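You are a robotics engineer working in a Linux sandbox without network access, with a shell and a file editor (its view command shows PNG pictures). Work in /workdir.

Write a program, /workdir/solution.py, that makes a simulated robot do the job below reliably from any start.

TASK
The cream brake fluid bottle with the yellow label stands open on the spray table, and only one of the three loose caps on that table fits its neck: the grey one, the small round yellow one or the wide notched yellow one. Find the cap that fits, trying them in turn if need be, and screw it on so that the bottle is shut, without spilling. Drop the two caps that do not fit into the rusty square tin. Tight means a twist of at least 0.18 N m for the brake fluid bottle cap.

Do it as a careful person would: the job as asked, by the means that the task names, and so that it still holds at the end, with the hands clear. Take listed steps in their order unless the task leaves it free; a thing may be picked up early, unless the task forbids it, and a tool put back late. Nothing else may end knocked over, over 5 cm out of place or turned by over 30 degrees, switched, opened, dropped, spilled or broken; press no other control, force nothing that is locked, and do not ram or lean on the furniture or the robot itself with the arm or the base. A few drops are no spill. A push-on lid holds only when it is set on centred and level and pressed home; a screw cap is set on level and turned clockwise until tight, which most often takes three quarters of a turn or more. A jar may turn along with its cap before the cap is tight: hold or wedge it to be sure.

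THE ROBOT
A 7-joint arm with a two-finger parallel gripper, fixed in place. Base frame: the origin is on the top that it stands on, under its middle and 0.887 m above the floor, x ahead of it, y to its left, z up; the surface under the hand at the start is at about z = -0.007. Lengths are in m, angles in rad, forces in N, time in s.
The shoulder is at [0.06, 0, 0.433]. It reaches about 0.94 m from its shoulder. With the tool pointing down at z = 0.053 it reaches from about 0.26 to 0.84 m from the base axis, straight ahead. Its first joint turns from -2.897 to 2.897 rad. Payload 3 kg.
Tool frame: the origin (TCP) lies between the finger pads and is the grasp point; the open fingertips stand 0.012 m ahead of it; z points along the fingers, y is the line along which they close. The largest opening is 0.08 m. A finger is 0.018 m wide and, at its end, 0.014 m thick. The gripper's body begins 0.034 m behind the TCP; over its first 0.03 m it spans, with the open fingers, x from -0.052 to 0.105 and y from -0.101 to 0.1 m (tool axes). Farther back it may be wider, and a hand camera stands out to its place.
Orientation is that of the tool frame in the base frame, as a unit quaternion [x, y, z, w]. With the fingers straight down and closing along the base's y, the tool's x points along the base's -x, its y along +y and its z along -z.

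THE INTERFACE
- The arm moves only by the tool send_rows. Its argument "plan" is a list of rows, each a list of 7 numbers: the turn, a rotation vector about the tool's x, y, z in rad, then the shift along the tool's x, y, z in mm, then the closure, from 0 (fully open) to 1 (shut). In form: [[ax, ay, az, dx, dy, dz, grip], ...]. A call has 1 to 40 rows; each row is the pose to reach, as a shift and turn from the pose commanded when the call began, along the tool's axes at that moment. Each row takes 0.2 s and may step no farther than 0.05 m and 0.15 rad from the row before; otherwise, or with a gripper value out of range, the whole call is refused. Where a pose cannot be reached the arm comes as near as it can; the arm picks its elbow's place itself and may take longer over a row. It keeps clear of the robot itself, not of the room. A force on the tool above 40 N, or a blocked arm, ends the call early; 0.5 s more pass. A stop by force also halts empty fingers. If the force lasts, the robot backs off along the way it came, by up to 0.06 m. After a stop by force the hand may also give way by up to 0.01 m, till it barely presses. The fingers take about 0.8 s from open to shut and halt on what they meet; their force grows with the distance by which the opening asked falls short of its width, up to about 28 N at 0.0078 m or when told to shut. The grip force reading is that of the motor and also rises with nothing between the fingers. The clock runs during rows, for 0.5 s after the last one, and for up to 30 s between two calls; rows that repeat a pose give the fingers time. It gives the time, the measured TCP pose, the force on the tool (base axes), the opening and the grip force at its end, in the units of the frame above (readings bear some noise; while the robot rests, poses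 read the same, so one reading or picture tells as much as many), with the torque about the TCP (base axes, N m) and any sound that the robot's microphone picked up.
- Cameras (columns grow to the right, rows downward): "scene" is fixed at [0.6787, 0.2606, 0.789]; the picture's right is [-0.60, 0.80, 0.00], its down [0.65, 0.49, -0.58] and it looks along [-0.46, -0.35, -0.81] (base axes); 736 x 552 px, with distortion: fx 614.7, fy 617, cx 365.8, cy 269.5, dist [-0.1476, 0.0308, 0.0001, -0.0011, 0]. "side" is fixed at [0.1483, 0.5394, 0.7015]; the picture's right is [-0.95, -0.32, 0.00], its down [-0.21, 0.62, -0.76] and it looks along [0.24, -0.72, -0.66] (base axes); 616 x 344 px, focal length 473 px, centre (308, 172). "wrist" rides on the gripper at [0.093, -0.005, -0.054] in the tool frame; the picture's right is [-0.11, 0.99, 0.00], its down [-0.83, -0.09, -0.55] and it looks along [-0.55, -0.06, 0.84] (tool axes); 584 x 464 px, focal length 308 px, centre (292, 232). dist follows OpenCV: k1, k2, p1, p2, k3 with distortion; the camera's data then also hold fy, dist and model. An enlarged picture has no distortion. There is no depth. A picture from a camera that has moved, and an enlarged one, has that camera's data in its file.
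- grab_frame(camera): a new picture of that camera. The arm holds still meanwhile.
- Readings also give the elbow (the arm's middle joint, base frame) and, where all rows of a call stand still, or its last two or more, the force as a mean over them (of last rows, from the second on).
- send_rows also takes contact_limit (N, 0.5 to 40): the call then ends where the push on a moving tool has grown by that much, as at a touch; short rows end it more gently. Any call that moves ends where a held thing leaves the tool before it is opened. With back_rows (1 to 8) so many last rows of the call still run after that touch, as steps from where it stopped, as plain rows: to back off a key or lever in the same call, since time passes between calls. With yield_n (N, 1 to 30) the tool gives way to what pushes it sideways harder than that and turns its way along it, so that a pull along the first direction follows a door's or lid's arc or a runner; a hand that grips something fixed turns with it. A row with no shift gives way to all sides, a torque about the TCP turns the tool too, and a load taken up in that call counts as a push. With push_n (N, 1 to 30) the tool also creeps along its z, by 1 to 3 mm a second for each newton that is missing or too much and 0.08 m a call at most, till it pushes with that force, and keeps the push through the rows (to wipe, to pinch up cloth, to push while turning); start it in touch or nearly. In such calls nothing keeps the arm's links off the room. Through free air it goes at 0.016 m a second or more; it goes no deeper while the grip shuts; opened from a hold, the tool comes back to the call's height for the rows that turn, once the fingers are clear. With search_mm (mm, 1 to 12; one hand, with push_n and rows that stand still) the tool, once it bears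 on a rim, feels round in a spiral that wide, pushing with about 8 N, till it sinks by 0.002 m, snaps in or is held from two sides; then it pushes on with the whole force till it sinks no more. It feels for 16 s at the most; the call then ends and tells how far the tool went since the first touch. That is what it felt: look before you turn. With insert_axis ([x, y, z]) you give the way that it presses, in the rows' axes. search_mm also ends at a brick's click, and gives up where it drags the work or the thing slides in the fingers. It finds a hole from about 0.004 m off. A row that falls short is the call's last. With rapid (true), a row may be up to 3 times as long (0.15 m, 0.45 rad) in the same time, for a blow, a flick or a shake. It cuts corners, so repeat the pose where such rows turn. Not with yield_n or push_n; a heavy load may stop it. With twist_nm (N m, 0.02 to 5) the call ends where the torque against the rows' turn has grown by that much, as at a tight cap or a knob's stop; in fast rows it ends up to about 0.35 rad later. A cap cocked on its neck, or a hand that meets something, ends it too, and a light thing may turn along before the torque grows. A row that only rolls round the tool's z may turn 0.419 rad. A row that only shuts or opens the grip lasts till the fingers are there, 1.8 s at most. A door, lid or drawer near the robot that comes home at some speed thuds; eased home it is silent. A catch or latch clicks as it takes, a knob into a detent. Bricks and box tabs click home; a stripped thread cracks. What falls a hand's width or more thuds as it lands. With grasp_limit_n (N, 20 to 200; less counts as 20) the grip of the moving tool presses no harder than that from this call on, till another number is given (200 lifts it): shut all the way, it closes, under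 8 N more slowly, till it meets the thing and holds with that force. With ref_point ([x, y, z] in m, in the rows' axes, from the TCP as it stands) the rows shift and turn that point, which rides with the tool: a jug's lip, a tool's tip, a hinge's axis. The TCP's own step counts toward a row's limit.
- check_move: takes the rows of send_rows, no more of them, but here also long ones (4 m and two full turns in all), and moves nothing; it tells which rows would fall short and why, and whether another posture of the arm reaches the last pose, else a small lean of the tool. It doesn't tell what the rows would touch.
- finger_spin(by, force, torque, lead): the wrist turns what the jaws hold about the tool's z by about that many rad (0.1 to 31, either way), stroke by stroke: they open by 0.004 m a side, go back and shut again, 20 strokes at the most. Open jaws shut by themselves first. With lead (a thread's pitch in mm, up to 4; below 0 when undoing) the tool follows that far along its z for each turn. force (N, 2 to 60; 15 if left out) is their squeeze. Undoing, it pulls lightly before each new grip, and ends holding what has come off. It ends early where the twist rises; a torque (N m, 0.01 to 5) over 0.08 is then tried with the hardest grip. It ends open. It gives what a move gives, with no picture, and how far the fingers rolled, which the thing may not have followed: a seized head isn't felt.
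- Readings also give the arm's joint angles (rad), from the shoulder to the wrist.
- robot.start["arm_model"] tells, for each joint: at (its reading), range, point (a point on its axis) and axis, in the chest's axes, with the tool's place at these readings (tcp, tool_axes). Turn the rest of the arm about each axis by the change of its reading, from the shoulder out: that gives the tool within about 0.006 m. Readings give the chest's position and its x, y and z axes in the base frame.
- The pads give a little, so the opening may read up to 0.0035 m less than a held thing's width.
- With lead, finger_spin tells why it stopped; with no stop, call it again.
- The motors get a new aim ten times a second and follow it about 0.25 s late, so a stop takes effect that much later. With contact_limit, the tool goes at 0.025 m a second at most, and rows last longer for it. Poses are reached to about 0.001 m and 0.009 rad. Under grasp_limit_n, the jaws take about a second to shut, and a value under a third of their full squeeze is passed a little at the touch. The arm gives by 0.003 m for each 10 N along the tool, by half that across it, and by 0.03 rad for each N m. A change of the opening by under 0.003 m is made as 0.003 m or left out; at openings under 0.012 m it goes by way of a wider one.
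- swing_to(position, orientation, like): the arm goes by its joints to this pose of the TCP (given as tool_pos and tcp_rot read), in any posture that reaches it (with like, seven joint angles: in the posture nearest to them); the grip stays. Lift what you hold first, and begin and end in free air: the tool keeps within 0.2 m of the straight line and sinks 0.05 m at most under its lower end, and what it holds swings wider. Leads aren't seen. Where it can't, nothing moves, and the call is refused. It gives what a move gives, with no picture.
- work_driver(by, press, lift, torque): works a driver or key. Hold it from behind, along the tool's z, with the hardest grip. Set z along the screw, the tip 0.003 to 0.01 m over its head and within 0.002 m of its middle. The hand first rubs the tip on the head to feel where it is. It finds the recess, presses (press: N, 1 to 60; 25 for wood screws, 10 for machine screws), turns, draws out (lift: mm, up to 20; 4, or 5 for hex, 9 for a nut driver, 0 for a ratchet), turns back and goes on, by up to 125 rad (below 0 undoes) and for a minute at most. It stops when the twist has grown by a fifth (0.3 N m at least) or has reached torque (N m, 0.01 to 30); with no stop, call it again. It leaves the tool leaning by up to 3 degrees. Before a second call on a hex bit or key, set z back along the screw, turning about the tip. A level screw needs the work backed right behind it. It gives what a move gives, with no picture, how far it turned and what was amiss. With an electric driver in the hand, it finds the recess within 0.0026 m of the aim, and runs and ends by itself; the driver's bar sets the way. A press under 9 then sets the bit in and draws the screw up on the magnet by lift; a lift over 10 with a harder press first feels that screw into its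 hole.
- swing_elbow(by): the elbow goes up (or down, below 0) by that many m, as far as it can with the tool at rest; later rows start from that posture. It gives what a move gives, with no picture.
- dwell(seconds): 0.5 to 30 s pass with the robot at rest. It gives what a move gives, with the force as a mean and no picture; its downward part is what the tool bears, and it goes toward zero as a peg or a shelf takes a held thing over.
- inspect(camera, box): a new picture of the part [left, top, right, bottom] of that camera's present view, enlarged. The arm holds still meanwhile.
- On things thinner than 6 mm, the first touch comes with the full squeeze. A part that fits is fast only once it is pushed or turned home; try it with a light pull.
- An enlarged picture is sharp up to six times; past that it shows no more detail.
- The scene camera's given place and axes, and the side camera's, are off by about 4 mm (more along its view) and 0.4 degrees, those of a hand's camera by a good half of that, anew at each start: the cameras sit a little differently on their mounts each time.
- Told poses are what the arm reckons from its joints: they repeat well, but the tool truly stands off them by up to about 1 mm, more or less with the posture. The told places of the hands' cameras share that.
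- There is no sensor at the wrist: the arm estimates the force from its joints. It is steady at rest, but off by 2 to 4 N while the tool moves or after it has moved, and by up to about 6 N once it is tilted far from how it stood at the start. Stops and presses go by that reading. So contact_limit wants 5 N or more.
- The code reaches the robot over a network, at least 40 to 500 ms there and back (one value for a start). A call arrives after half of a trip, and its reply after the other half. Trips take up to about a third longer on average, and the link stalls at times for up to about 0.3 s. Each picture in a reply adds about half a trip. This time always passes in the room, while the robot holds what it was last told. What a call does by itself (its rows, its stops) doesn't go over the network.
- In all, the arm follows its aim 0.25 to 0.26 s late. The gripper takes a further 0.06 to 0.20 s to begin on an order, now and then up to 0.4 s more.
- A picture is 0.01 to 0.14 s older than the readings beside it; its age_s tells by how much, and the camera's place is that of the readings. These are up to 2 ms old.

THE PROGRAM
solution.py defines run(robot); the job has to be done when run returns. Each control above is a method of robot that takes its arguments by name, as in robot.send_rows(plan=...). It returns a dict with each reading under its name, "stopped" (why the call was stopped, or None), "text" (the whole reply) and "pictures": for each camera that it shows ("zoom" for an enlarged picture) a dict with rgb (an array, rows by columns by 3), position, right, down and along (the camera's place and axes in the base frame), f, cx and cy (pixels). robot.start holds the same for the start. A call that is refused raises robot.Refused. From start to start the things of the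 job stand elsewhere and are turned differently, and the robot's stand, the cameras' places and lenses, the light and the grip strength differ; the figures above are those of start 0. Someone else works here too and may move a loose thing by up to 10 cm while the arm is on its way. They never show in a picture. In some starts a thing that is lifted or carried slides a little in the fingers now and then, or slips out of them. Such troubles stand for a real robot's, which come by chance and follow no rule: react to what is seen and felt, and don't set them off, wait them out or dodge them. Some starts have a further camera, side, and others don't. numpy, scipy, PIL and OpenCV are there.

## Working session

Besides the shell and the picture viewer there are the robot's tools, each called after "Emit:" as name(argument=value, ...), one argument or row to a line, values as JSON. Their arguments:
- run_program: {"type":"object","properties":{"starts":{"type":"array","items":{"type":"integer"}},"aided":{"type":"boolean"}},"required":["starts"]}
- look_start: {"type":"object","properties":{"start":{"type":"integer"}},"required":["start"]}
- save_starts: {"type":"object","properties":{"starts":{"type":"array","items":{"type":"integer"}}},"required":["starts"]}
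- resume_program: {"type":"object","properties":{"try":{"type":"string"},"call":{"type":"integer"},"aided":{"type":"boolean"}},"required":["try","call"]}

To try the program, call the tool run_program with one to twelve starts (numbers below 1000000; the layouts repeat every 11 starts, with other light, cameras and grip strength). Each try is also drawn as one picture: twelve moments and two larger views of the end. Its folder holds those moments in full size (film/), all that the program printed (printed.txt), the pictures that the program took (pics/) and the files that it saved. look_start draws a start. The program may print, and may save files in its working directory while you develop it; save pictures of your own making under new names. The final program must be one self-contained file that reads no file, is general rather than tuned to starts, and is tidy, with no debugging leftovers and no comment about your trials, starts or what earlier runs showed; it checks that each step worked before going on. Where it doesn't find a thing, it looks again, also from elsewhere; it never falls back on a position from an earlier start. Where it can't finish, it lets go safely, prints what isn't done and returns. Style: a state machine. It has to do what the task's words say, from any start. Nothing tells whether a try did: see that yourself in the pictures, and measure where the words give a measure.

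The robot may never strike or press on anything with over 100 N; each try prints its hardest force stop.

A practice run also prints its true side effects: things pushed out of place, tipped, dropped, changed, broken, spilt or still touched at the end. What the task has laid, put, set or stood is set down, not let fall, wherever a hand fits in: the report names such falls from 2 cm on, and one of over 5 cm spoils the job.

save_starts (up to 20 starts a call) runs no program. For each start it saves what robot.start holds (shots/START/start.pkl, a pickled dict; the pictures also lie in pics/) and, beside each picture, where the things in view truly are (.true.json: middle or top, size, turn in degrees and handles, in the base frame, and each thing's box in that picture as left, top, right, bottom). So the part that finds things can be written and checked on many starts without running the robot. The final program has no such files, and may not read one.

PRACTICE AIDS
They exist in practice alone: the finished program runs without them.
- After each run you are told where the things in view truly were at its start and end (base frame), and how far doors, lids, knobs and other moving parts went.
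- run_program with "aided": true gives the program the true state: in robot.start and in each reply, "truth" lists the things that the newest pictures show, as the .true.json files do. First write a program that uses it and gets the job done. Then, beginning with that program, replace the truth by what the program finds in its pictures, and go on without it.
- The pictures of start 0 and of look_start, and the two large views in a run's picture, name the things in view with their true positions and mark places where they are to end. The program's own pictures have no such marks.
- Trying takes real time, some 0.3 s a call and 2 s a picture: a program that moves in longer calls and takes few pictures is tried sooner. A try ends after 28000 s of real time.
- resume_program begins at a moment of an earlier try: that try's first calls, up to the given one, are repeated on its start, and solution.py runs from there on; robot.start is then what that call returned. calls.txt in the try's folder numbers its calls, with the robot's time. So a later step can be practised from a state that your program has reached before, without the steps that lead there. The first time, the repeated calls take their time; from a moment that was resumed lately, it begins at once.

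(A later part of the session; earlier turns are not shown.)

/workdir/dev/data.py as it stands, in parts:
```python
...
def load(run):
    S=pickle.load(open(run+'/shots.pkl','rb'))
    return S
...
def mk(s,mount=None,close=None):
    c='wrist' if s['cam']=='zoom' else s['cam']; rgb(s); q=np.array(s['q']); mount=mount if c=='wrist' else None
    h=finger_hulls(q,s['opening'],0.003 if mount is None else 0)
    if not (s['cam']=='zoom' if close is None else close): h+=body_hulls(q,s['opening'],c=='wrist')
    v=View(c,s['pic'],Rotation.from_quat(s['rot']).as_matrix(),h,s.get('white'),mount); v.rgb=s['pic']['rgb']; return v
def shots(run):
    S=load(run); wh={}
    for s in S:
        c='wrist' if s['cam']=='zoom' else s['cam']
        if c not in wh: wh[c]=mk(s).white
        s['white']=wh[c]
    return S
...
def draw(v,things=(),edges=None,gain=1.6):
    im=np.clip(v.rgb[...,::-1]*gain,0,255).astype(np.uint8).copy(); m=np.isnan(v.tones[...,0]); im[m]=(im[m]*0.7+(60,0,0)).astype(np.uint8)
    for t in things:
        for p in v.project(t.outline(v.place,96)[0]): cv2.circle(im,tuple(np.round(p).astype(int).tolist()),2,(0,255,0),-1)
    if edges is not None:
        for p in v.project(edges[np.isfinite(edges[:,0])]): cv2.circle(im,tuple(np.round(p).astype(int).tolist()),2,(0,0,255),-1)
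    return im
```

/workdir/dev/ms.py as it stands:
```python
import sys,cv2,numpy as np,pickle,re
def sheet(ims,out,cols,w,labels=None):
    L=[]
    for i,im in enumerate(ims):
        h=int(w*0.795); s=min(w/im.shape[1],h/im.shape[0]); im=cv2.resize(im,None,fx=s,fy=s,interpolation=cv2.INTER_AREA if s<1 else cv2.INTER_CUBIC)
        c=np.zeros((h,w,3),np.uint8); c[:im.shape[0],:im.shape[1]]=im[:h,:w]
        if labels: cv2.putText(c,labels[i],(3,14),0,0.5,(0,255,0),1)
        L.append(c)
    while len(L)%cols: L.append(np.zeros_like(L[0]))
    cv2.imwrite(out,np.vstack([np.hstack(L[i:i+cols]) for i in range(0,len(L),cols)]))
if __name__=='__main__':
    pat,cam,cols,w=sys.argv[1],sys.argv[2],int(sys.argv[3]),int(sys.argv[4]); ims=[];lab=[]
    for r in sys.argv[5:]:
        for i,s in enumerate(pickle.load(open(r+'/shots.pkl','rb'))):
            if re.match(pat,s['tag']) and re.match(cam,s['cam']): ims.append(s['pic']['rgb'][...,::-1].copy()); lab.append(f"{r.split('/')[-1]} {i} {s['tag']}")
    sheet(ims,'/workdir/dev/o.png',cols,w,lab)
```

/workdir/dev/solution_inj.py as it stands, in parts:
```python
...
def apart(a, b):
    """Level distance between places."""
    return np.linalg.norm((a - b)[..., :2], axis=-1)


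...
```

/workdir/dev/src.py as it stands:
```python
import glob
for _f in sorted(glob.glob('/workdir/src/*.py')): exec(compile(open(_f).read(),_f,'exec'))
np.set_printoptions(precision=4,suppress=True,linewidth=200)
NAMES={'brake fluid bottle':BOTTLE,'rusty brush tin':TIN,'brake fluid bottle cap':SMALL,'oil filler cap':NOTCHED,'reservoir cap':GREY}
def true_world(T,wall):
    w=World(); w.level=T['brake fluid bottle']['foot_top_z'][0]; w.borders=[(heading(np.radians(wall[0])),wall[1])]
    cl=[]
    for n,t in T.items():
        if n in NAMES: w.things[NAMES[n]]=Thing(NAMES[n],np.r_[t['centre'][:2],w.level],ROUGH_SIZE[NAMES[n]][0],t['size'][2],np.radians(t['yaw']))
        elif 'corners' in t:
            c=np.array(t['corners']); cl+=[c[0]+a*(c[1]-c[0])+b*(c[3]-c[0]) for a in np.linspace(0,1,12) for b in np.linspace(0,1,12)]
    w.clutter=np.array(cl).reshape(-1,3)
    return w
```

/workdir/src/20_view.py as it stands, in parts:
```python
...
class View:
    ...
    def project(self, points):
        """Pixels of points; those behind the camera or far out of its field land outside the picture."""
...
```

```bash
cd /workdir && cat src/22_find.py src/30_world.py
```

```text
# ---------------------------------------------------------------- finding things by their outlines

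RAGGED = {TIN: 0.0015, NOTCHED: 0.001}      # how far a rolled or notched rim strays from its plain outline


def contrast(kind):
    """The mix of tones that rises outward across the outline of this kind of thing."""
    return np.array((0, 1, 0.5) if kind == GREY else (0, 0, -1) if kind in CAPS else (1, 0, 0), np.float32)


def votes(view, kind, points, normals, margin):
    """From -1 to 1 for each point of an outline: how well the tones of the top and of its background suit a kind."""
    tops = points * (1, 1, 0) + points[..., 2].max(initial=-1) * UP
    inner, outer = view.at(tops - margin * normals), view.at(points + margin * normals)
    rise = (outer - inner) @ contrast(kind)
    if kind == GREY:
        suits = ramp(rise, 0.0, 0.13) * ramp(np.abs(inner[..., RED]), 0.17, 0.09)
    elif kind in CAPS:
        suits = ramp(rise, 0.06, 0.3) * ramp(rise / np.maximum(inner[..., YELLOW], 0.01), 0.2, 0.5)
    else:
        suits = ramp(rise, -0.04, 0.4) * (ramp(inner[..., RED], -0.04, 0.08) if kind == TIN else 1)
    return 2 * suits - 1


def poll(view, things, margin):
    """For a thing tried on many feet at once: the mean vote of each outline, and the share of it in view."""
    points, normals = things.outline(view.place, 16)
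    cast = votes(view, things.kind, points, normals, margin)
    if things.kind == BOTTLE:       # its cream shoulder is, like the grey cap, less red than the table
        shoulder = points + 0.02 * normals - 0.045 * UP
        cast = np.hstack([cast, 0.4 + 0.6 * votes(view, GREY, shoulder, normals, 0.012)])
    return np.nan_to_num(cast).mean(axis=1), np.isfinite(cast).mean(axis=1)


def candidates(views, like, reach):
    """The likeliest places over the table, within reach of its foot, for a thing like this one."""
    kind, middle = like.kind, like.foot
    step, margin = {TIN: (0.008, 0.01), BOTTLE: (0.004, 0.004)}.get(kind, (0.004, 0.006))
    feet = grid(middle, reach, step)
    free = ndimage.uniform_filter(table_share(views, feet), round(0.3 / step)) > 0.15
    free &= stand_gap(feet + min(like.height, 0.08) * UP) > like.radius / 2
    free &= (np.linalg.norm(feet - middle, axis=-1) < reach) & (feet[..., 0] > POST[0])
    yaws = np.radians(np.arange(0, 90, 15 if kind == TIN else 90))
    total, weight = np.zeros((2, len(yaws), *free.shape))
    batches = np.array_split(feet[free], free.sum() // 5000 + 1)
    for view, (layer, yaw) in itertools.product(views, enumerate(yaws)):
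        maps = np.zeros((2, *free.shape))
        maps[:, free] = np.hstack([poll(view, replace(like, foot=batch, yaw=yaw), margin) for batch in batches])
        leeway = 2 * round(0.004 * (1 + (not view.on_hand) + (kind not in CAPS)) / step) + 1
        maps = ndimage.maximum_filter(maps, (1, leeway, leeway)) * (1.0 if view.on_hand else 0.6)
        total[layer] += maps[0]
        weight[layer] += maps[1]
    chance = np.where(free, ndimage.uniform_filter(total / (weight + 0.7), (1, 3, 3)), -1)
    found, least = [], max(0.12, 0.6 * chance.max())
    while len(found) < 3 and chance.max() > least:
        layer, row, column = np.unravel_index(chance.argmax(), chance.shape)
        found.append((chance.max(), replace(like, foot=feet[row, column], yaw=yaws[layer])))
        chance[:, np.linalg.norm(feet - feet[row, column], axis=-1) < 8 * step] = -1
    return found


def sight(view, thing, reach):
    """Seek a thing's outline within reach of where it should be: for each of its points the edge found, or NaN."""
    points, normals = thing.outline(view.place, 96)
    margin = min(0.3 * thing.radius, 0.008)
    shifts = grid(np.zeros(3), reach, margin / 3)
    cast = np.dstack([votes(view, thing.kind, points[::2] + shifts[..., None, :], normals[::2], part * margin)
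                      for part in (0.3, 0.6, 1)])
    scores = ndimage.gaussian_filter(seen_mean(cast, -1, 0.3 * cast.shape[-1]), 0.6)
    best = np.unravel_index(np.argmax(scores - 0.1 * dot(shifts, shifts) / reach ** 2), scores.shape)
    offsets = np.linspace(-margin, margin, 81)
    lines = (points + shifts[best])[:, None] + offsets[:, None] * normals[:, None]
    slopes = ndimage.gaussian_filter(view.at(lines) @ contrast(thing.kind), (1.5, 6) if thing.kind == GREY else (0.6, 2.5),
                                     order=(0, 1), mode=("wrap", "nearest"), truncate=2.5)
    steepest = np.nan_to_num(slopes * (1 - 0.5 * (offsets / margin) ** 2), nan=-1).argmax(axis=1)
    edges = lines[np.arange(len(lines)), steepest]
    suits = np.fmax(*(votes(view, thing.kind, edges, normals, part * margin) for part in (0.25, 0.7))) > -0.1
    return np.where((suits & np.isfinite(slopes[:, 28:-28]).all(axis=1))[:, None], edges, np.nan)


def adjust(guess, thing, sightings, doubts):
    """Robust least squares: bring a thing's outline onto the edges seen, letting the cameras sit off a little.

    doubts tell how far the foot's x, y, z, the radius, the height and the yaw may lie from the guess.
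    Gives the thing, for each camera by how much it sits off, and for each sighting the share of edges that agree.
    """
    cameras = {view.camera: view.doubts for view, _ in sightings}
    spread = np.concatenate([doubts, *cameras.values()])
    rows, misses = [], []
    for view, edges in sightings:
        points, normals = thing.outline(view.place, len(edges))
        across = unit(np.cross(edges - view.place, np.cross(UP, normals)))
        on_top = points[:, 2] > thing.foot[2]
        pixel = np.linalg.norm(thing.top - view.place) / view.focal[0]
        across /= (0.6 * pixel + np.where(on_top, RAGGED.get(thing.kind, 0.0001), 0.001))[:, None]
        own = np.c_[across, dot(across, normals), across[:, 2] * on_top, dot(across, np.cross(UP, points - thing.foot))]
        mount = np.c_[-across @ view.holder, np.cross(across, points - view.place) @ view.holder]
        rows.append(np.hstack([own] + [mount * (camera == view.camera) for camera in cameras]) * spread)
        misses.append(dot(across, edges - points) + own @ (thing.measures - guess.measures))
    shown = np.isfinite(misses)
    rows, misses = np.array(rows)[shown], np.array(misses)[shown]
    change = np.zeros(len(spread))
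    for scale in np.geomspace(30, 1, 12):
        weights = 0.1 / (1 + ((misses - rows @ change) / scale) ** 2)
        change = np.linalg.solve(rows.T * weights @ rows + np.eye(len(spread)), rows.T * weights @ misses)
    agree = np.zeros(shown.shape)
    agree[shown] = np.abs(misses - rows @ change) < 2
    measures, *mounts = (change * spread).reshape(-1, 6)
    measures += guess.measures
    thing = replace(guess, foot=measures[:3], radius=measures[3], height=measures[4], yaw=measures[5])
    return thing, dict(zip(cameras, mounts)), agree.mean(axis=1)


def measure(views, guess, reach, doubt_xy=0.03):
    """Fit a thing to the pictures.

    Gives how many whole outlines' worth of edges agree, the thing, and by how much the hand's camera sits off.
    """
    doubts = (doubt_xy, doubt_xy, guess.doubt_z, guess.doubt_size * guess.radius, guess.doubt_size * guess.height, 0.2)
    thing = guess
    for _ in range(2):
        sightings = [(view, sight(view, thing, reach * (1 if view.on_hand else 1.5))) for view in views]
        thing, mounts, agree = adjust(guess, thing, sightings, doubts)
    measure.info=(np.round([np.isfinite(e[:,0]).mean() for _,e in sightings],2),agree.round(2))
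    return np.sum(agree ** 2), thing, mounts.get("wrist")


def find(views, like, reach):
    """Search the pictures for a thing like this one. Gives how sure the best find is, and the thing."""
    best = 0.0, like
    for chance, guess in candidates(views, like, reach):
        sure, thing, _ = measure(views, guess, 0.012)
        best = max(best, (chance * sure, thing), key=lambda pair: pair[0])
    return best

# ---------------------------------------------------------------- free space and plans

OPEN = 0.08
TRAVEL_HEIGHT, LOOKOUT_HEIGHT = 0.215, 0.42


class World:
    """What is known of the table and all that stands on it."""

    def __init__(self):
        self.level = 0.0
        self.borders = []
        self.things = {}
        self.bumps = []         # places where the hand met something unseen
        self.bare = self.clutter = np.zeros((0, 3))

    def gaps(self, points, without=None):
        """Distance of points from the robot's stand, the room and the things, less what each of them needs."""
        gaps = [stand_gap(points) - 0.002]
        height = points[..., 2] - self.level
        for normal, distance in self.borders[:1]:       # the wall, which may carry ducts and shelves higher up
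            gaps.append(distance - points @ normal - np.interp(height, (0.38, 0.45, 0.68, 0.75), (0.025, 0.065, 0.065, 0.175)))
        for normal, distance in self.borders[1:]:       # furniture beside the table
            gaps.append(np.maximum(distance - 0.025 - points @ normal, height - 0.45))
        for bump in self.bumps:
            gaps.append(np.linalg.norm(points - bump, axis=-1) - 0.04)
        for kind, thing in self.things.items():
            if kind != without:
                gaps.append(thing.gap(points) - {BOTTLE: 0.01, TIN: 0.006}.get(kind, 0.002))
        return np.minimum.reduce(gaps)

    def clutter_gap(self, points):
        """Distance of points from the low things that are no part of the job."""
        if not len(self.clutter):
            return np.ones(points.shape[:-1])
        level_gap = cKDTree(self.clutter[:, :2]).query(points[..., :2], distance_upper_bound=0.1)[0]
        return np.maximum(np.minimum(level_gap, 0.1) - 0.003, points[..., 2] - self.level - 0.038)

    def clearance(self, q, opening, without=None):
        """Least room about the whole arm at postures q; below zero where it meets something or a joint's end."""
        q = np.atleast_2d(q)
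        shape = arm_shape(opening)
        link, radius = shape[:, 0], shape[:, 4]
        centres = ball_centres(q, shape)
        body, far = link < 2, link > 3
        around = (self.gaps(centres[:, ~body], without) - radius[~body]).min(axis=1)
        far &= radius > 0.0055
        apart = np.linalg.norm(centres[:, body, None] - centres[:, None, far], axis=-1)
        own = (apart - radius[body, None] - radius[far]).min(axis=(1, 2)) - 0.015
        low = (centres[..., 2] - radius).min(axis=1) < self.level - 0.002
        strained = np.any((q < JOINT_LOW - 0.02) | (q > JOINT_HIGH + 0.02), axis=1) | (q[:, 5] > 2.1)
        return np.where(low | strained, -1.0, np.minimum(around, own))


def awkwardness(q, q_now):
    """Cost of a posture: the way there, a dropped elbow, a twisted forearm, joints near their ends."""
    slack = np.minimum(q - JOINT_LOW, JOINT_HIGH - q).min(axis=-1)
    way = np.abs(q - q_now) @ (0.3, 0.3, 0.3, 0.2, 0.2, 0.2, 0.05)
    droop = np.sin(q[..., 1]) * np.sin(q[..., 2])
    return way + 3 * droop ** 2 + 0.15 * q[..., 2] ** 2 + 0.1 * q[..., 4] ** 2 + 2 * ramp(slack, 0.15, 0.0)


def trace(q, poses):
    """The postures (steps, n, 7) that the arm takes from q along straight ways through these poses."""
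    path = np.atleast_2d(q)[None]
    for place, axes in poses:
        origins, frames = link_frames(path[-1, 0])
        way = max(np.linalg.norm(place - origins[0, 6]) / 0.015, np.linalg.norm(rotvec(axes @ frames[0, 6].T)) / 0.12)
        path = np.concatenate([path, follow(path[-1], place, axes, int(way) + 1)])
    return path


def entry_posture(world, q_now, poses, opening, without=None):
    """The cost and the best posture at the first pose from which the arm gets through all of them."""
    q = postures(*poses[-1])
    q = q[np.abs(q[:, 2]) < 1.7]
    q = q[world.clearance(q, opening, without) > 0] if len(q) else q
    if not len(q):
        return np.inf, None
    path = trace(q[::len(q) // 24 + 1], poses[-2::-1])
    room = world.clearance(path.reshape(-1, 7), opening, without).reshape(path.shape[:2])
    slack = np.minimum(path - JOINT_LOW, JOINT_HIGH - path).min(axis=(0, 2))
    jerk = np.abs(np.diff(path, axis=0, prepend=path[:1])).max(axis=(0, 2))
    cost = (awkwardness(path, q_now) + ramp(room, 0.03, 0)).mean(axis=0) + 3 * jerk + 0.4 * path[-1, :, 4] ** 2
    cost[(room.min(axis=0) <= 0) | (slack < 0.02) | (jerk > 0.35)] = np.inf
    return cost.min(), path[-1, cost.argmin()]


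def joint_route(world, start, goal, opening, shun=None):
    """Postures to swing through from start to goal, clear of all; shun is a thing not to carry a cap over."""
    def fault(route):
        q = np.vstack([np.linspace(a, b, int(np.abs(b - a).max() / 0.06) + 2) for a, b in zip(route, route[1:])])
        room = world.clearance(q, opening)
        tool = link_frames(q)[0][:, 6]
        lack = min(0.025, 0.8 * room[0], 0.8 * room[-1], room[0] - 0.001) - room.min()
        dip = min(tool[0, 2], tool[-1, 2], world.level + TRAVEL_HEIGHT) - 0.015 - tool[:, 2].min()
        beside = shun.gap(tool * (1, 1, 0) + shun.foot[2] * UP) if shun else np.ones(1)
        return max(lack, dip, 0), min(0.03, beside[0], beside[-1]) - min(0.03, beside.min())

    best = np.linspace(start, goal, 5)[[0, 1, 3, 4]]
    least = fault(best)
    if not any(least):
        return [goal]
    dice = np.random.default_rng(0)
    for spread in np.tile((0.06, 0.12, 0.25), 50):
        route = best.copy()
        route[1:3] += (dice.normal(0, spread, 7) + dice.normal(0, spread / 2, (2, 7))) * (0.5, 1, 0.5, 1, 0.5, 1, 1)
        best, least = min((best, least), (route, fault(route)), key=lambda pair: pair[1])
        if not any(least):
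            break
    return best[1:] if least[0] < 0.012 else None


@dataclass
class Grasp:
    """A way to a cap: down from high to hover, where the camera sees it, and on until the fingers flank it."""
    axes: np.ndarray
    offset: np.ndarray      # of the TCP from the cap's foot
    back: np.ndarray        # from the grasp to the hover pose
    rise: np.ndarray        # from the hover pose to the high one
    opening: float
    lean: float
    entry: np.ndarray = None

    def poses(self, cap):
        place = cap.foot + self.offset
        return [(place + self.back + self.rise, self.axes), (place + self.back, self.axes), (place, self.axes)]


def fingertip_drop(lean):
    """How far the fingers reach down below the TCP."""
    return 0.012 * np.cos(lean) + 0.009 * np.abs(np.sin(lean))


def hand_room(world, cap, places, axes, opening):
    """Room about the hand alone at these poses: from what it must not touch, and from the clutter."""
    hand = arm_shape(opening)
    hand = hand[hand[:, 0] == 6]
    centres = places[..., None, :] + np.einsum("...ij,bj->...bi", axes, hand[:, 1:4])
    return ((world.gaps(centres, cap.kind) - hand[:, 4]).min(axis=-1),
            (world.clutter_gap(centres) - hand[:, 4]).min(axis=-1))


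def grasps(world, q_now, cap, upright=False):
    """The grasps that the arm can make on a cap, the best first.

    In a tight spot the hand leans about the line of its fingers, or pinches the cap short of its middle.
    """
    opening = min(OPEN, 2 * max(cap.radius, ROUGH_SIZE[cap.kind][0]) + 0.016)
    leans = np.radians([0] if upright else range(-30, 55, 5))
    side, lean, short = np.array(list(itertools.product(
        np.radians(np.arange(0, 360, 7.5)), leans, [0] if upright else [0, 0.004, 0.009, 0.014, 0.019]))).T
    axes = turn(heading(side - np.pi / 2) * lean[:, None]) @ turn(np.outer(side, UP)) @ hand_down(0.0)
    offset = np.outer(fingertip_drop(lean) + np.where(np.abs(lean) < 0.3, 0.0025, 0.001), UP)
    offset -= heading(side) * (short * np.sign(lean))[:, None]
    room, tidy = hand_room(world, cap, cap.foot + offset, axes, opening)
    outward = unit((cap.foot - SHOULDER) * (1, 1, 0))
    cost = (1.5 * np.abs(lean) + 0.3 * (lean != 0) + 200 * short + 3 * (short > 0.005) + 2 * ramp(room, 0.015, 0)
            + 0.5 * ramp(room, 0.05, 0) + 3 * ramp(tidy, 0.006, -0.004) + 0.1 * heading(side) @ outward)
    for index in [i for i in np.argsort(cost) if room[i] > 0][:150]:
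        away = -heading(side[index]) * np.sign(lean[index])
        for back in (-axes[index][:, 2], unit(UP + 2 * away), UP)[:3 if lean[index] else 1]:
            options = []
            for out in (0.0, 0.05, 0.1, 0.15):
                rise = (TRAVEL_HEIGHT - offset[index, 2] - 0.06 * back[2]) * UP + out * outward
                grasp = Grasp(axes[index], offset[index], 0.06 * back, rise, opening, lean[index])
                high, hover, low = (place for place, _ in grasp.poses(cap))
                way = np.vstack([np.linspace(low, hover, 8), np.linspace(hover, high, 12)])
                if hand_room(world, cap, way, grasp.axes, opening)[0].min() >= min(0.6 * room[index], 0.008):
                    strain, grasp.entry = entry_posture(world, q_now, grasp.poses(cap), opening, cap.kind)
                    options.append((strain + 5 * out, out, grasp))
            if options and np.isfinite(min(options)[0]):
                yield min(options)[2]
                break


def station(world, q_now, top, bottom, opening, without, spans=(0.0,), axes=hand_down(0.0)):
    """How the hand can come straight down from top to bottom and there turn clockwise by one of the spans.

    Gives the posture at the top, the tool's axes (these, turned about the vertical) and the first span with room.
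    """
    for span in spans:
        options = []
        for side in np.radians(np.arange(0, 360, 15)):
            turned = [turn(UP * (side - angle)) @ axes for angle in np.unique([0, span / 2, span])]
            poses = [(top, turned[0])] + [(bottom, each) for each in turned]
            strain, entry = entry_posture(world, q_now, poses, opening, without)
            options.append((strain, side, entry, turned[0]))
        if np.isfinite(min(options)[0]):
            return *min(options)[2:], span
    raise Setback(f"there is no room for the hand over the {without}")


def lookout(world, q_now, bearing):
    """A posture from which the hand's camera overlooks the table at this bearing, or None."""
    for reach, lean in ((0.38, 0.35), (0.35, 0.26), (0.31, 0.1), (0.25, 0.0)):
        place = AXIS + reach * heading(bearing) + LOOKOUT_HEIGHT * UP
        strain, q = entry_posture(world, q_now, [(place, hand_down(bearing, lean, bearing + np.pi))], OPEN)
        if np.isfinite(strain) and World().clearance(q, OPEN)[0] > 0.02:
            return q
    return None
```

```bash
cd /workdir && cat src/40_arm.py; cat dev/harness.py dev/spy.py dev/inj2.py
```

```text
# ---------------------------------------------------------------- the robot

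GIVE = np.array([0.00015, 0.00015, 0.0003])     # of the upright hand, in m for each N


class Setback(Exception):
    """A step did not go as planned."""


class Arm:
    """The robot's calls, with its newest readings."""

    def __init__(self, robot):
        self.robot = robot
        self.grip = 0.0
        self.whites = {}
        self.mount = None
        self.take(robot.start)
        self.first_views = {camera: self.view(camera, picture) for camera, picture in robot.start["pictures"].items()}
        self.first_place, self.first_axes = self.place, self.axes

    def take(self, reply):
        """Note a reply's readings; False if the call was stopped."""
        self.q = np.array(reply["joint angles"], float)
        self.place = np.array(reply["tool_pos"], float)
        self.axes = Rotation.from_quat(reply["tcp_rot"]).as_matrix()
        self.opening = reply["opening"]
        self.force = np.array(reply.get("mean force", reply["force"]), float)
        self.twist = reply["wrist_torque"][2]
        self.stopped = reply["stopped"]
        return not self.stopped

    @property
    def upright(self):
        return hand_down(np.arctan2(self.axes[1, 0], self.axes[0, 0]))

    def send(self, rows, **options):
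        """Rows are turns and shifts (m) along the tool's axes."""
        plan = [[*(np.asarray(row) * (1, 1, 1, 1000, 1000, 1000)).tolist(), self.grip] for row in rows]
        return self.take(self.robot.send_rows(plan=plan, **options))

    def go(self, place, axes=None, pace=0.025, **options):
        """Go straight to a pose; False if something stopped the tool."""
        spin = np.zeros(3) if axes is None else rotvec(self.axes.T @ axes)
        shift = (place - self.place) @ self.axes
        count = min(int(max(np.linalg.norm(shift) / pace, np.linalg.norm(spin) / 0.14)) + 1, 40)
        return self.send(np.linspace(np.zeros(6), np.r_[spin, shift], count + 1)[1:], **options)

    def reach(self, place, axes=None, **options):
        if not self.go(place, axes, **options) or np.linalg.norm(place - self.place) > 0.008:
            raise Setback(self.stopped or "the hand did not get where it was sent")

    def roll(self, angle, **options):
        count = int(abs(angle) / 0.3) + 1
        return self.send([(0, 0, angle * (k + 1) / count, 0, 0, 0) for k in range(count)], **options)

    def stay(self, count=1, **options):
        return self.send(np.zeros((count, 6)), **options)

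    def jaws(self, opening):
        self.grip = float(np.clip(1 - opening / OPEN, 0, 1))
        self.stay()

    def bear(self, force, anchor, roll=0.0):
        """Roll the upright hand while easing it toward this downward force and, near the anchor, out of side loads."""
        shift = 0.4 * GIVE * (self.force - force * UP) + 0.08 * (anchor - self.place) * (1, 1, 0)
        spin = 0.7 * rotvec(self.axes.T @ self.upright) + (0, 0, roll)
        rows = np.linspace(np.zeros(6), np.r_[spin, shift @ self.axes], int(np.linalg.norm(spin) / 0.12) + 2)[1:]
        return self.send(np.vstack([rows, rows[[-1] * 3]]))

    def swing(self, goal):
        """Go to a posture by the joints, or, where that is refused, in rows along the same way; False if stopped."""
        pieces = int(np.max(np.abs(goal - self.q) * (1, 1.5, 1, 1.5, 1, 1, 0.3))) + 1
        stages = np.linspace(self.q, goal, pieces + 1)
        for before, q in zip(stages, stages[1:]):
            origins, frames = link_frames(np.linspace(before, q, 4)[1:])
            quaternion = Rotation.from_matrix(frames[-1, 6]).as_quat()
            try:
                free = self.take(self.robot.swing_to(position=origins[-1, 6].tolist(), orientation=quaternion.tolist(),
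                                                     like=q.tolist()))
            except self.robot.Refused:
                free = all(self.go(place, axes, contact_limit=15) for place, axes in zip(origins[:, 6], frames[:, 6]))
            if not free:
                return False
        return True

    def view(self, camera, picture, close=False):
        """close: what matters is so near the hand that only the fingers can hide it."""
        mount = self.mount if camera == "wrist" else None
        hulls = finger_hulls(self.q, self.opening, 0.003 if mount is None else 0.0)
        if not close:
            hulls += body_hulls(self.q, self.opening, camera == "wrist")
        view = View(camera, picture, self.axes, hulls, self.whites.get(camera), mount)
        self.whites[camera] = view.white
        return view

    def look(self, camera="wrist", close=False):
        return self.view(camera, self.robot.grab_frame(camera=camera)["pictures"][camera], close)

    def look_from_afar(self):
        return [self.look(camera) for camera in self.first_views if camera != "wrist"]

    def look_closer(self, point):
        """The hand camera's enlarged picture of what lies about this point."""
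        view = self.first_views["wrist"]
        around = (point - self.place) @ self.axes + CUBE * (0.028, 0.028, 0.008)
        pixels = view.project(self.first_place + around @ self.first_axes.T).clip(0, view.tones.shape[1::-1])
        box = np.r_[pixels.min(axis=0), pixels.max(axis=0)].round().astype(int).tolist()
        return self.view("wrist", self.robot.inspect(camera="wrist", box=box)["pictures"]["zoom"], close=True)

def run(robot):
    if NOSIDE: robot.start['pictures'].pop('side',None)
    spy=Spy(robot); job=spy.job=Job(spy)
    def wrap(name):
        f=getattr(job,name)
        def g(*a):
            spy.tag=name+' '+(job.todo[0] if job.todo else '')
            log('==',spy.tag,*a,'t=%.0f'%spy.last['clock'])
            if name=='note': print('setback:',*a)
            return f(*a)
        setattr(job,name,g)
    for n in 'draw_in survey gauge pick put_down seat take_hold screw tighten drop recover let_go note'.split(): wrap(n)
    HOOK(job,spy)
    try: job.run()
    finally:
        import resource; log('END t=%.0f'%spy.last['clock'],job.undone,'rss',resource.getrusage(0).ru_maxrss//1024); pickle.dump(spy.shots,open('shots.pkl','wb'))
NOSIDE=False
def HOOK(job,spy): pass

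import pickle, time
_LOG=open('log.txt','w')
def log(*a): print(_SPY[0].n if _SPY else '',*a,file=_LOG,flush=True)
_SPY=[]; _F=open('force.txt','w')
Thing.__repr__=lambda t:'<%s %s>'%(t.kind[:5],np.round(t.measures*(1000,1000,1000,1000,1000,57.3),1))
np.set_printoptions(precision=4,suppress=True,linewidth=200)
NAMES={'brake fluid bottle':BOTTLE,'rusty brush tin':TIN,'brake fluid bottle cap':SMALL,'oil filler cap':NOTCHED,'reservoir cap':GREY}
class Spy:
    def __init__(s,robot):
        _SPY.append(s); s.job=None; s._r=robot; s.start=robot.start; s.Refused=robot.Refused; s.T={}; s.shots=[]; s.tag='start'; s.last=robot.start; s.n=0; s.note(robot.start)
    def note(s,r):
        if 'tool_pos' in r: s.last=r
        for t in r.get('truth',[]): 
            o=s.T.get(t['name'])
            if o and np.linalg.norm(np.array(o['centre'])-t['centre'])>0.004 and t['centre'][2]<0.09 and s.last['opening']>0.056: log('   MOVED',t['name'],o['centre'],t['centre'],t.get('tilt'),'at',s.tag)
            s.T[t['name']]=t
        for k,p in r.get('pictures',{}).items():
            s.shots.append(dict(n=s.n,tag=s.tag,cam=k,pic={**p,'rgb':cv2.imencode('.jpg',p['rgb'],[1,96])[1]},q=s.last['joint angles'],opening=s.last['opening'],place=s.last['tool_pos'],rot=s.last['tcp_rot'],T=dict(s.T),mount=None if not s.job or s.job.arm.mount is None else s.job.arm.mount.copy()))
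    def __getattr__(s,name):
        def call(**kw):
            s.n+=1
            r=getattr(s._r,name)(**kw); s.note(r)
            if r['stopped'] or 'sound' in r['text'] or 'reach' in r['text']: log('   call',s.n,name,[l for l in r['text'].split('\n') if l.startswith('stopped') or 'sound' in l or 'reach' in l][:3], r.get('tool_pos'))
            if s.tag[:5] in ('screw','tight') and name=='send_rows': _F.write('%d %s %s %s %s %s\n'%(s.n,r['tool_pos'],r['force'],r.get('mean force'),r['wrist_torque'],np.round(kw['plan'][-1],3).tolist())); _F.flush()
            if name=='swing_to' and np.abs(np.array(kw['like'])-r['joint angles']).max()>0.3: log('   swing off',np.array(kw['like']),r['joint angles'])
            return r
        return call


def HOOK(job,spy):
    arm=job.arm; rng=np.random.default_rng(int(1e4*spy.start['tool_pos'][2])); f=arm.swing; left={NOTCHED:5,GREY:3}
    def swing(goal):
        k=job.todo[0] if job.todo else None
        if job.hang is None or not left.get(k) or not spy.tag.startswith('drop'): return f(goal)
        qs=np.linspace(arm.q,goal,100); P=link_frames(qs)[0][:,6]; tin=job.world.things[TIN]
        g=tin.gap(P*(1,1,0)+(tin.foot[2]+0.01)*UP); ok=np.where(g>0.0)[0]; ok=ok[ok<98]
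        if not len(ok): return f(goal)
        i=rng.choice(ok); left[k]-=1
        d=unit(P[i+1]-P[i])*rng.uniform(0.01,0.045)
        j=np.argmin(np.linalg.norm(P-(P[i]-3*d),axis=1))
        f(qs[j]); s=d@arm.axes*1000; n=max(1,int(round(np.linalg.norm(P[i]-P[j])/np.linalg.norm(d))))
        log('INJECT',k,'gap %.0f'%(1000*g[i]),'speed %.2f'%(5*np.linalg.norm(d)),n)
        arm.take(spy.send_rows(plan=[[0,0,0,*(s*m).tolist(),1 if m<n else 0.2] for m in range(1,n+2)]))
        arm.jaws(0); return False
    arm.swing=swing
```

```bash
cd /workdir && ls runs | tail -15; ls runs/038_start74; cat dev/lg; tail -60 runs/038_start74/log.txt | cut -c1-220
```

```text
037_start69
037_start70
037_start71
038_start67
038_start72
038_start73
038_start74
038_start75
038_start76
038_start77
038_start78
038_start79
038_start80
038_start81
038_start82
calls.txt
film
film.png
force.txt
log.txt
pics
printed.txt
shots.pkl
solution.py
#!/bin/bash
sed -E 's/(lookout [-0-9.]+) .*/\1/; s/: the force on the tool changed by as much as was asked; the commanded pose now lies on the row.s line, as far along as the tool got/ (touch)/; s/\(array.*//; s/ \(the readings are from after the stop\); the commanded pose is now the measured one//' /workdir/runs/$1/log.txt | grep -v lookout | cut -c1-200
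252 found 2.0 8 bottle 3.81 <bottl [ 90.5 313.7  -6.   11.4 144.7   0. ]>
252 found 2.0 8 notched yellow cap 4.55 <notch [210.3 571.2  -6.   23.2  19.1   0. ]>
252 found 2.0 8 grey cap 1.97 <grey  [157.4  36.7  -6.   25.8  14.    0. ]>
252 lookout -47.0 [-1.161  -1.0751  0.3087  2.9043  0.2808  1.3023 -3.4075] [(-5, 0.535), (85, 0.745), (-95, 0.295)]
258 found 2.0 9 tin 4.08 <tin [261.5 345.5  -6.   60.  128.    9.6]>
258 found 2.0 9 bottle 3.81 <bottl [ 90.5 313.7  -6.   11.4 144.7   0. ]>
258 found 2.0 9 notched yellow cap 4.55 <notch [210.3 571.2  -6.   23.2  19.1   0. ]>
258 found 2.0 9 grey cap 2.33 <grey  [157.8  37.4  -5.9  25.8  14.3  -0. ]>
258 found 0.5 9 tin 4.08 <tin [261.5 345.5  -6.   60.  128.    9.6]>
258 found 0.5 9 bottle 3.81 <bottl [ 90.5 313.7  -6.   11.4 144.7   0. ]>
258 found 0.5 9 notched yellow cap 4.55 <notch [210.3 571.2  -6.   23.2  19.1   0. ]>
258 found 0.5 9 grey cap 2.33 <grey  [157.8  37.4  -5.9  25.8  14.3  -0. ]>
258 == pick notched yellow cap t=420
258 grasp 0.0 [0.     0.     0.0145] [ 1.2489  0.455   0.064   2.068  -0.0484  0.62    0.0369]
267 watch tin 0.13 5.3
267 watch bottle 0.28 104.5
272 watch tin 0.31 4.5
272 watch bottle 0.23 105.9
273 confirm 0.80 <notch [209.4 571.4  -6.   23.9  19.   -0. ]>
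275 closed 0.0511 [ 0.0074  0.4091 14.296 ]
278 == drop notched yellow cap t=461
282 watch tin 0.44 16.2
282 watch bottle 0.76 1.7
283 confirm 0.75 <tin [261.4 347.5  -6.   60.8 125.3   7.6]>
287    MOVED oil filler cap [0.261, 0.348, 0.103] [0.236, 0.365, 0.007] 0 at drop notched yellow cap
289 == pick grey cap t=474
289 grasp 0.8726646259971648 [0.0129 0.0054 0.0156] [ 0.4435 -0.0266 -0.0659  2.8637 -0.0137  1.1771 -0.0031]
296 watch tin 0.92 5.3
296 watch bottle 0.77 1.7
301 watch tin 0.83 5.0
301 watch bottle 0.76 1.9
302 confirm 0.73 <grey  [159.8  38.4  -6.   26.2  13.9  -0. ]>
304 closed 0.0503 [-2.8341 -0.1109 20.493 ]
307 == drop grey cap t=494
309    call 309 swing_to ['stopped: the held thing left the tool; the commanded pose is now the measured one'] [0.2781, 0.2625, 0.2022]
310 == note grey cap the cap slipped out of the fingers t=499
310 == recover grey cap t=499
313 == survey grey cap t=503
315 lookout 50.0 [ 0.8482 -0.6951  0.0326  2.8533  0.0355  0.6333 -3.1669] [(-5, 0.535), (-95, 0.295)]
319 lookout 14.0 [ 0.2142 -0.8435  0.034   2.8504  0.0308  1.0346 -3.1669] [(-5, 0.535), (-95, 0.295)]
321 lookout 86.0 [ 1.4765 -0.6951  0.0326  2.8533  0.0355  0.6333 -3.1669] [(-5, 0.535), (-95, 0.295)]
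326 found 2.0 7 tin 3.58 <tin [261.2 345.4  -6.   59.6 126.8   8.6]>
326 found 2.0 7 bottle 4.79 <bottl [ 90.6 313.5  -6.   11.4 144.7   0. ]>
326 found 2.0 7 notched yellow cap 0.00 <notch [60.   0.  -6.  23.1 19.2  0. ]>
326 found 2.0 7 grey cap 0.17 <grey  [369.9 293.6  -6.   22.2  13.8  -0. ]>
326 lookout -22.0 [-0.0425 -1.0742 -0.3059  2.9044 -0.2782  1.3015 -2.8783] [(-5, 0.535), (85, 0.725), (-95, 0.295)]
329 found 2.0 8 tin 3.94 <tin [260.9 345.3  -6.   59.7 126.9   8.6]>
329 found 2.0 8 bottle 5.27 <bottl [ 90.3 313.4  -6.   11.4 144.7   0. ]>
329 found 2.0 8 notched yellow cap 0.00 <notch [60.   0.  -6.  23.1 19.2  0. ]>
329 found 2.0 8 grey cap 0.20 <grey  [365.9 298.7  -6.   23.2  13.9  -0. ]>
329 lookout -58.0 [-1.2248 -1.0491  0.1993  2.9098  0.1803  1.2768 -3.3112] [(-5, 0.535), (85, 0.725), (-95, 0.295)]
336 found 2.0 9 tin 4.00 <tin [261.1 345.2  -6.   59.8 127.5   8.7]>
336 found 2.0 9 bottle 6.22 <bottl [ 90.5 313.4  -6.   11.4 144.7   0. ]>
336 found 2.0 9 notched yellow cap 0.00 <notch [60.   0.  -6.  23.1 19.2  0. ]>
336 found 2.0 9 grey cap 0.25 <grey  [366.6 299.1  -6.   23.6  13.9   0. ]>
336 found 0.5 9 tin 4.00 <tin [261.1 345.2  -6.   59.8 127.5   8.7]>
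336 found 0.5 9 bottle 6.22 <bottl [ 90.5 313.4  -6.   11.4 144.7   0. ]>
336 found 0.5 9 notched yellow cap 0.00 <notch [60.   0.  -6.  23.1 19.2  0. ]>
336 found 0.5 9 grey cap 0.25 <grey  [366.6 299.1  -6.   23.6  13.9   0. ]>
336 END t=562 {} rss 244
```

```bash
cd /workdir && cat dev/data.py dev/sure.py dev/ed.py dev/end.py; df -h . | tail -1
```

```text
from src import *
import pickle,glob,time,sys
from ms import sheet
log=lambda *a:None
def load(run):
    S=pickle.load(open(run+'/shots.pkl','rb'))
    return S
def rgb(s):
    if s['pic']['rgb'].ndim<3: s['pic']['rgb']=cv2.imdecode(s['pic']['rgb'],1)
    return s['pic']['rgb']
def mk(s,mount=None,close=None):
    c='wrist' if s['cam']=='zoom' else s['cam']; rgb(s); q=np.array(s['q']); mount=mount if c=='wrist' else None
    h=finger_hulls(q,s['opening'],0.003 if mount is None else 0)
    if not (s['cam']=='zoom' if close is None else close): h+=body_hulls(q,s['opening'],c=='wrist')
    v=View(c,s['pic'],Rotation.from_quat(s['rot']).as_matrix(),h,s.get('white'),mount); v.rgb=s['pic']['rgb']; return v
def shots(run):
    S=load(run); wh={}
    for s in S:
        c='wrist' if s['cam']=='zoom' else s['cam']
        if c not in wh: wh[c]=mk(s).white
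        s['white']=wh[c]
    return S
def tt(T):
    return {NAMES[n]:Thing(NAMES[n],np.r_[t['centre'][:2],t['foot_top_z'][0]],ROUGH_SIZE[NAMES[n]][0],t['size'][2],np.radians(t['yaw'])) for n,t in T.items() if n in NAMES}
def draw(v,things=(),edges=None,gain=1.6):
    im=np.clip(v.rgb[...,::-1]*gain,0,255).astype(np.uint8).copy(); m=np.isnan(v.tones[...,0]); im[m]=(im[m]*0.7+(60,0,0)).astype(np.uint8)
    for t in things:
        for p in v.project(t.outline(v.place,96)[0]): cv2.circle(im,tuple(np.round(p).astype(int).tolist()),2,(0,255,0),-1)
    if edges is not None:
        for p in v.project(edges[np.isfinite(edges[:,0])]): cv2.circle(im,tuple(np.round(p).astype(int).tolist()),2,(0,0,255),-1)
    return im
import glob,re,sys,numpy as np,collections
first=collections.defaultdict(list); last=collections.defaultdict(list); conf=collections.defaultdict(list)
for r in sys.argv[1:]:
    try: L=open(r+'/log.txt').read().split('\n')
    except OSError: continue
    seen=set(); end={}
    for l in L:
        m=re.match(r'\d+ found (?:1.0|0.5) (\d+) ([a-z ]+) ([\d.]+) ',l)
        if m:
            k=m.group(2)
            if k not in seen: first[k].append((float(m.group(3)),r[5:].replace('_start',':'))); seen.add(k)
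            end[k]=float(m.group(3))
        m=re.match(r'\d+ (confirm|inhand|shut|peck) ([\d.]+) (<\w+)?',l)
        if m: conf[m.group(1)+(m.group(3) or '')].append((float(m.group(2)),r[5:].replace('_start',':')))
    for k,v in end.items(): last[k].append((v,r[5:].replace('_start',':')))
for k in first: print('first',k,sorted(first[k])[:6])
for k in last: print('last',k,sorted(last[k])[:5] if 'cap' not in k else sorted(last[k])[-9:])
for k in conf: print(k,[x for x in sorted(conf[k]) if x[0]>0 or k=='inhand'][:7])
def sub(p,pairs):
    p='/workdir/'+p; s=open(p).read()
    for a,b in pairs:
        assert s.count(a)==1,(p,a,s.count(a))
        s=s.replace(a,b)
    open(p,'w').write(s)
import pickle,sys,numpy as np
for r in sys.argv[1:]:
    S=pickle.load(open(r+'/shots.pkl','rb')); T=S[-1]['T']
    tin=np.array(T['rusty brush tin']['centre'])
    print(r,[(n[:5],np.round(1000*(np.array(T[n]['centre'])-tin)).astype(int).tolist()) for n in ('oil filler cap','reservoir cap')])
/dev/vda        252G   11G   71G  13% /
```

```bash
cd /workdir && ls dev; cat dev/src.py dev/ms.py; cat > dev/v74.py <<'E'
from data import *
S=shots('../runs/038_start74')
ims=[]
for s in S:
    if s['n']>313:
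        v=mk(s,s['mount']); t=s['T']['reservoir cap']; p=v.project(np.array(t['centre']))
        print(s['n'],s['cam'],p,t['centre'],t.get('tilt'))
        x,y=np.round(p).astype(int)
        im=draw(v,gain=1.2)
        if 0<x<im.shape[1] and 0<y<im.shape[0]:
            im=cv2.copyMakeBorder(im,70,70,70,70,cv2.BORDER_CONSTANT)
            ims.append(cv2.resize(im[y:y+140,x:x+140],None,fx=3,fy=3,interpolation=cv2.INTER_CUBIC))
while len(ims)%3: ims.append(ims[0]*0)
cv2.imwrite('/tmp/a.png',np.vstack([np.hstack(ims[i:i+3]) for i in range(0,len(ims),3)]))
print(S[-1]['T'].keys())
E
cd dev && python3 v74.py
```

```text
aided1.py
ang.py
c1.py
common.py
data.py
ed.py
end.py
ex1.py
ex2.py
ex3.py
ex4.py
ex5.py
ex6.py
ex7.py
ex8.py
exlib.py
g1.py
g2.py
harness.py
inj.py
inj2.py
lay.json
lg
ll
mem.py
mont.py
ms.py
o.png
o1.py
o2.png
o2.py
o3.py
o4.py
o5.py
ov.py
ov_scene0.png
ov_scene1.png
ov_side0.png
ov_side1.png
ov_wrist0.png
ov_wrist1.png
p1.py
p10.py
p2.py
p3.py
p4.py
p5.py
p6.py
p7.py
p8.py
p9.py
q1.py
q2.py
q3.py
q4.py
q5.py
q6.py
q7.py
slips.py
solution_inj.py
spy.py
src.py
sure.py
t1.py
t2.py
t3.py
t4.py
t5.py
t6.py
t7.py
t8.py
tin1.py
tin2.py
tw.py
x1.py
x2.py
import glob
for _f in sorted(glob.glob('/workdir/src/*.py')): exec(compile(open(_f).read(),_f,'exec'))
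np.set_printoptions(precision=4,suppress=True,linewidth=200)
NAMES={'brake fluid bottle':BOTTLE,'rusty brush tin':TIN,'brake fluid bottle cap':SMALL,'oil filler cap':NOTCHED,'reservoir cap':GREY}
def true_world(T,wall):
    w=World(); w.level=T['brake fluid bottle']['foot_top_z'][0]; w.borders=[(heading(np.radians(wall[0])),wall[1])]
    cl=[]
    for n,t in T.items():
        if n in NAMES: w.things[NAMES[n]]=Thing(NAMES[n],np.r_[t['centre'][:2],w.level],ROUGH_SIZE[NAMES[n]][0],t['size'][2],np.radians(t['yaw']))
        elif 'corners' in t:
            c=np.array(t['corners']); cl+=[c[0]+a*(c[1]-c[0])+b*(c[3]-c[0]) for a in np.linspace(0,1,12) for b in np.linspace(0,1,12)]
    w.clutter=np.array(cl).reshape(-1,3)
    return w
import sys,cv2,numpy as np,pickle,re
def sheet(ims,out,cols,w,labels=None):
    L=[]
    for i,im in enumerate(ims):
        h=int(w*0.795); s=min(w/im.shape[1],h/im.shape[0]); im=cv2.resize(im,None,fx=s,fy=s,interpolation=cv2.INTER_AREA if s<1 else cv2.INTER_CUBIC)
        c=np.zeros((h,w,3),np.uint8); c[:im.shape[0],:im.shape[1]]=im[:h,:w]
        if labels: cv2.putText(c,labels[i],(3,14),0,0.5,(0,255,0),1)
        L.append(c)
    while len(L)%cols: L.append(np.zeros_like(L[0]))
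    cv2.imwrite(out,np.vstack([np.hstack(L[i:i+cols]) for i in range(0,len(L),cols)]))
if __name__=='__main__':
    pat,cam,cols,w=sys.argv[1],sys.argv[2],int(sys.argv[3]),int(sys.argv[4]); ims=[];lab=[]
    for r in sys.argv[5:]:
        for i,s in enumerate(pickle.load(open(r+'/shots.pkl','rb'))):
            if re.match(pat,s['tag']) and re.match(cam,s['cam']): ims.append(s['pic']['rgb'][...,::-1].copy()); lab.append(f"{r.split('/')[-1]} {i} {s['tag']}")
    sheet(ims,'/workdir/dev/o.png',cols,w,lab)
314 scene [222.5103 365.4149] [0.369, 0.295, 0.019] 56
315 side [265.149  193.4691] [0.369, 0.295, 0.019] 56
319 wrist [313.8084 140.4473] [0.369, 0.295, 0.019] 56
321 wrist [115.5473  66.0468] [0.369, 0.295, 0.019] 56
324 wrist [459.6686 197.5171] [0.369, 0.295, 0.019] 56
325 scene [222.5103 365.4149] [0.369, 0.295, 0.019] 56
326 side [265.149  193.4691] [0.369, 0.295, 0.019] 56
329 wrist [ 21.7097 146.7016] [0.369, 0.295, 0.019] 56
336 wrist [ 86.0308 269.2739] [0.369, 0.295, 0.019] 56
dict_keys(['brake fluid bottle', 'reservoir cap', 'rusty brush tin', 'oil filler cap', 'waxing sponge', 'sanding block', 'brake fluid bottle cap', 'primer foam pad', 'spray table right drawer', 'freshly painted fuel flap', 'infrared lamp timer', 'curing oven door'])
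```

View /tmp/a.png

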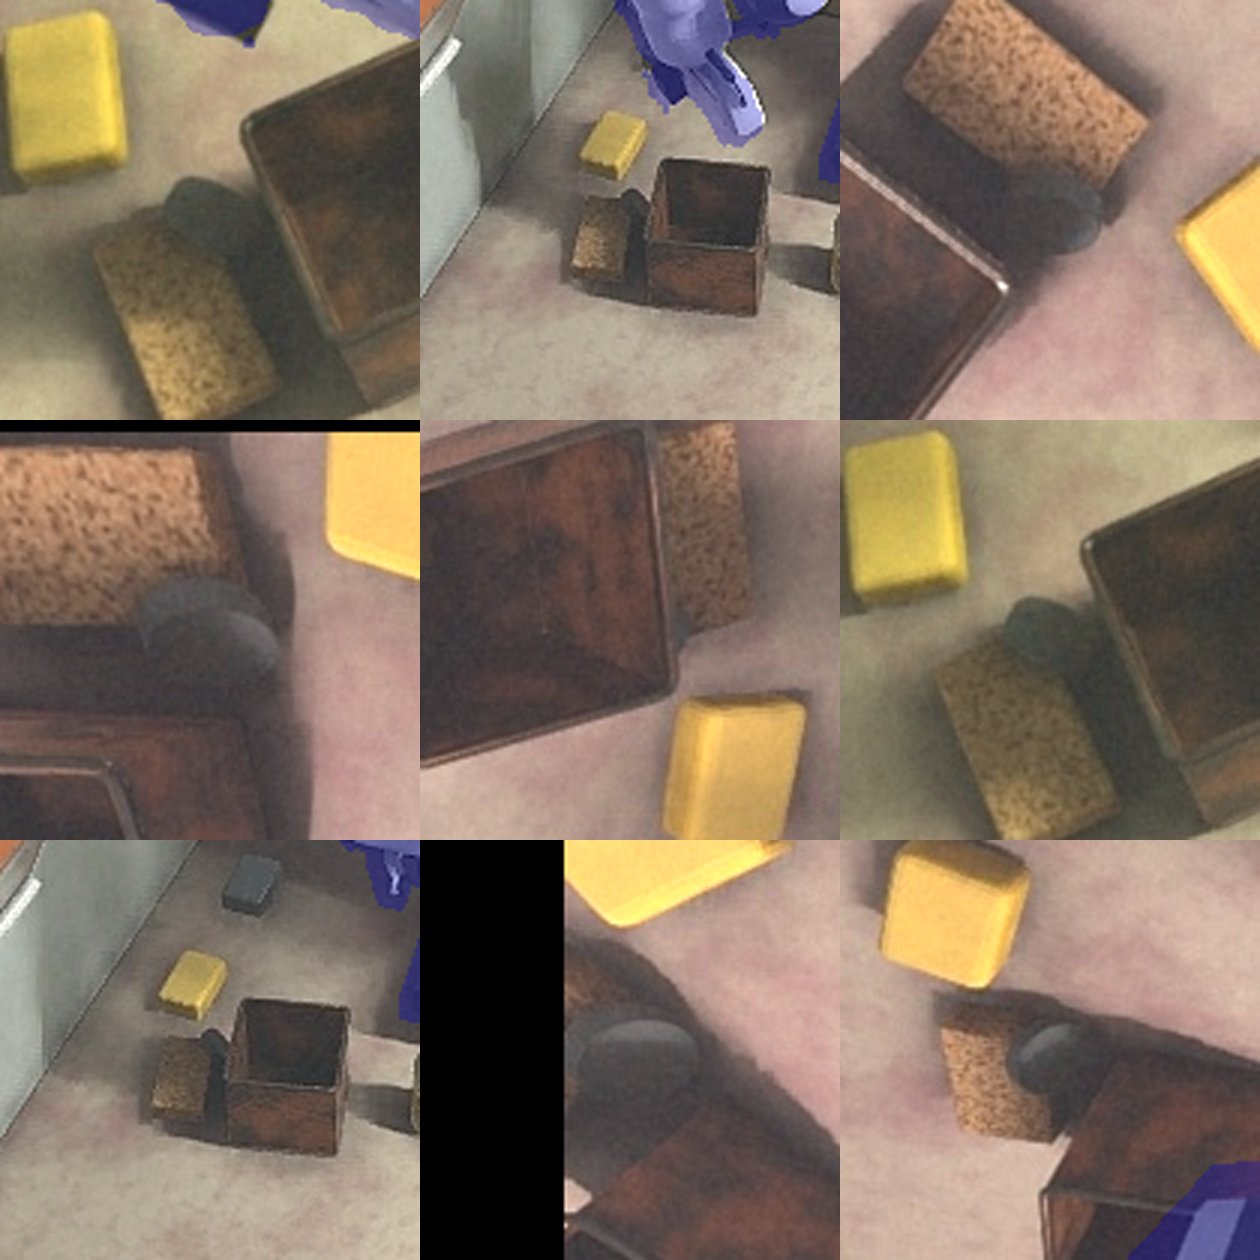

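```bash
cd /workdir && cat > dev/s1.py <<'E'
from data import *
import os
out=[]
for run in sorted(glob.glob('../runs/*')):
    if not os.path.exists(run+'/shots.pkl') or run[8:11]<'024': continue
    try: S=load(run)
    except Exception as e: continue
    if S[0]['pic']['rgb'].ndim==3: continue
    groups=[];prev=None
    for i,s in enumerate(S):
        if s['tag'].startswith('survey') or s['tag']=='start':
            if prev is None or i!=prev+1 or (s['cam']=='scene' and len(groups[-1])>4 and sum(S[j]['cam']=='scene' for j in groups[-1])>=2): groups.append([])
            groups[-1].append(i); prev=i
    last=None
    for g in groups[1:]:
        T=S[g[-1]]['T']; tin=np.array(T['rusty brush tin']['centre']); lv=T['brake fluid bottle']['foot_top_z'][0]
        for n in ('oil filler cap','reservoir cap'):
            if n not in T: continue
            t=T[n]; c=np.array(t['centre']); intin=apart(c,tin)<0.062; tilt=t.get('tilt',0)
            askew=(12<tilt<168) or c[2]-lv>0.018
            if askew and not intin:
                key=(n,tuple(c))
                if key!=last: print(run[8:],g[0],len(g),n,c,'h %.0f'%(1000*(c[2]-lv)),tilt,'tin %.0f'%(1000*apart(c,tin)))
                last=key
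            out.append((run,groups[0],g,n,c,tilt,intin,askew,lv))
pickle.dump(out,open('/tmp/surveys.pkl','wb')); print(len(out))
E
cd dev && python3 s1.py
```

```text
038_start74 87 9 reservoir cap [0.369 0.295 0.019] h 25 56 tin 118
136
```

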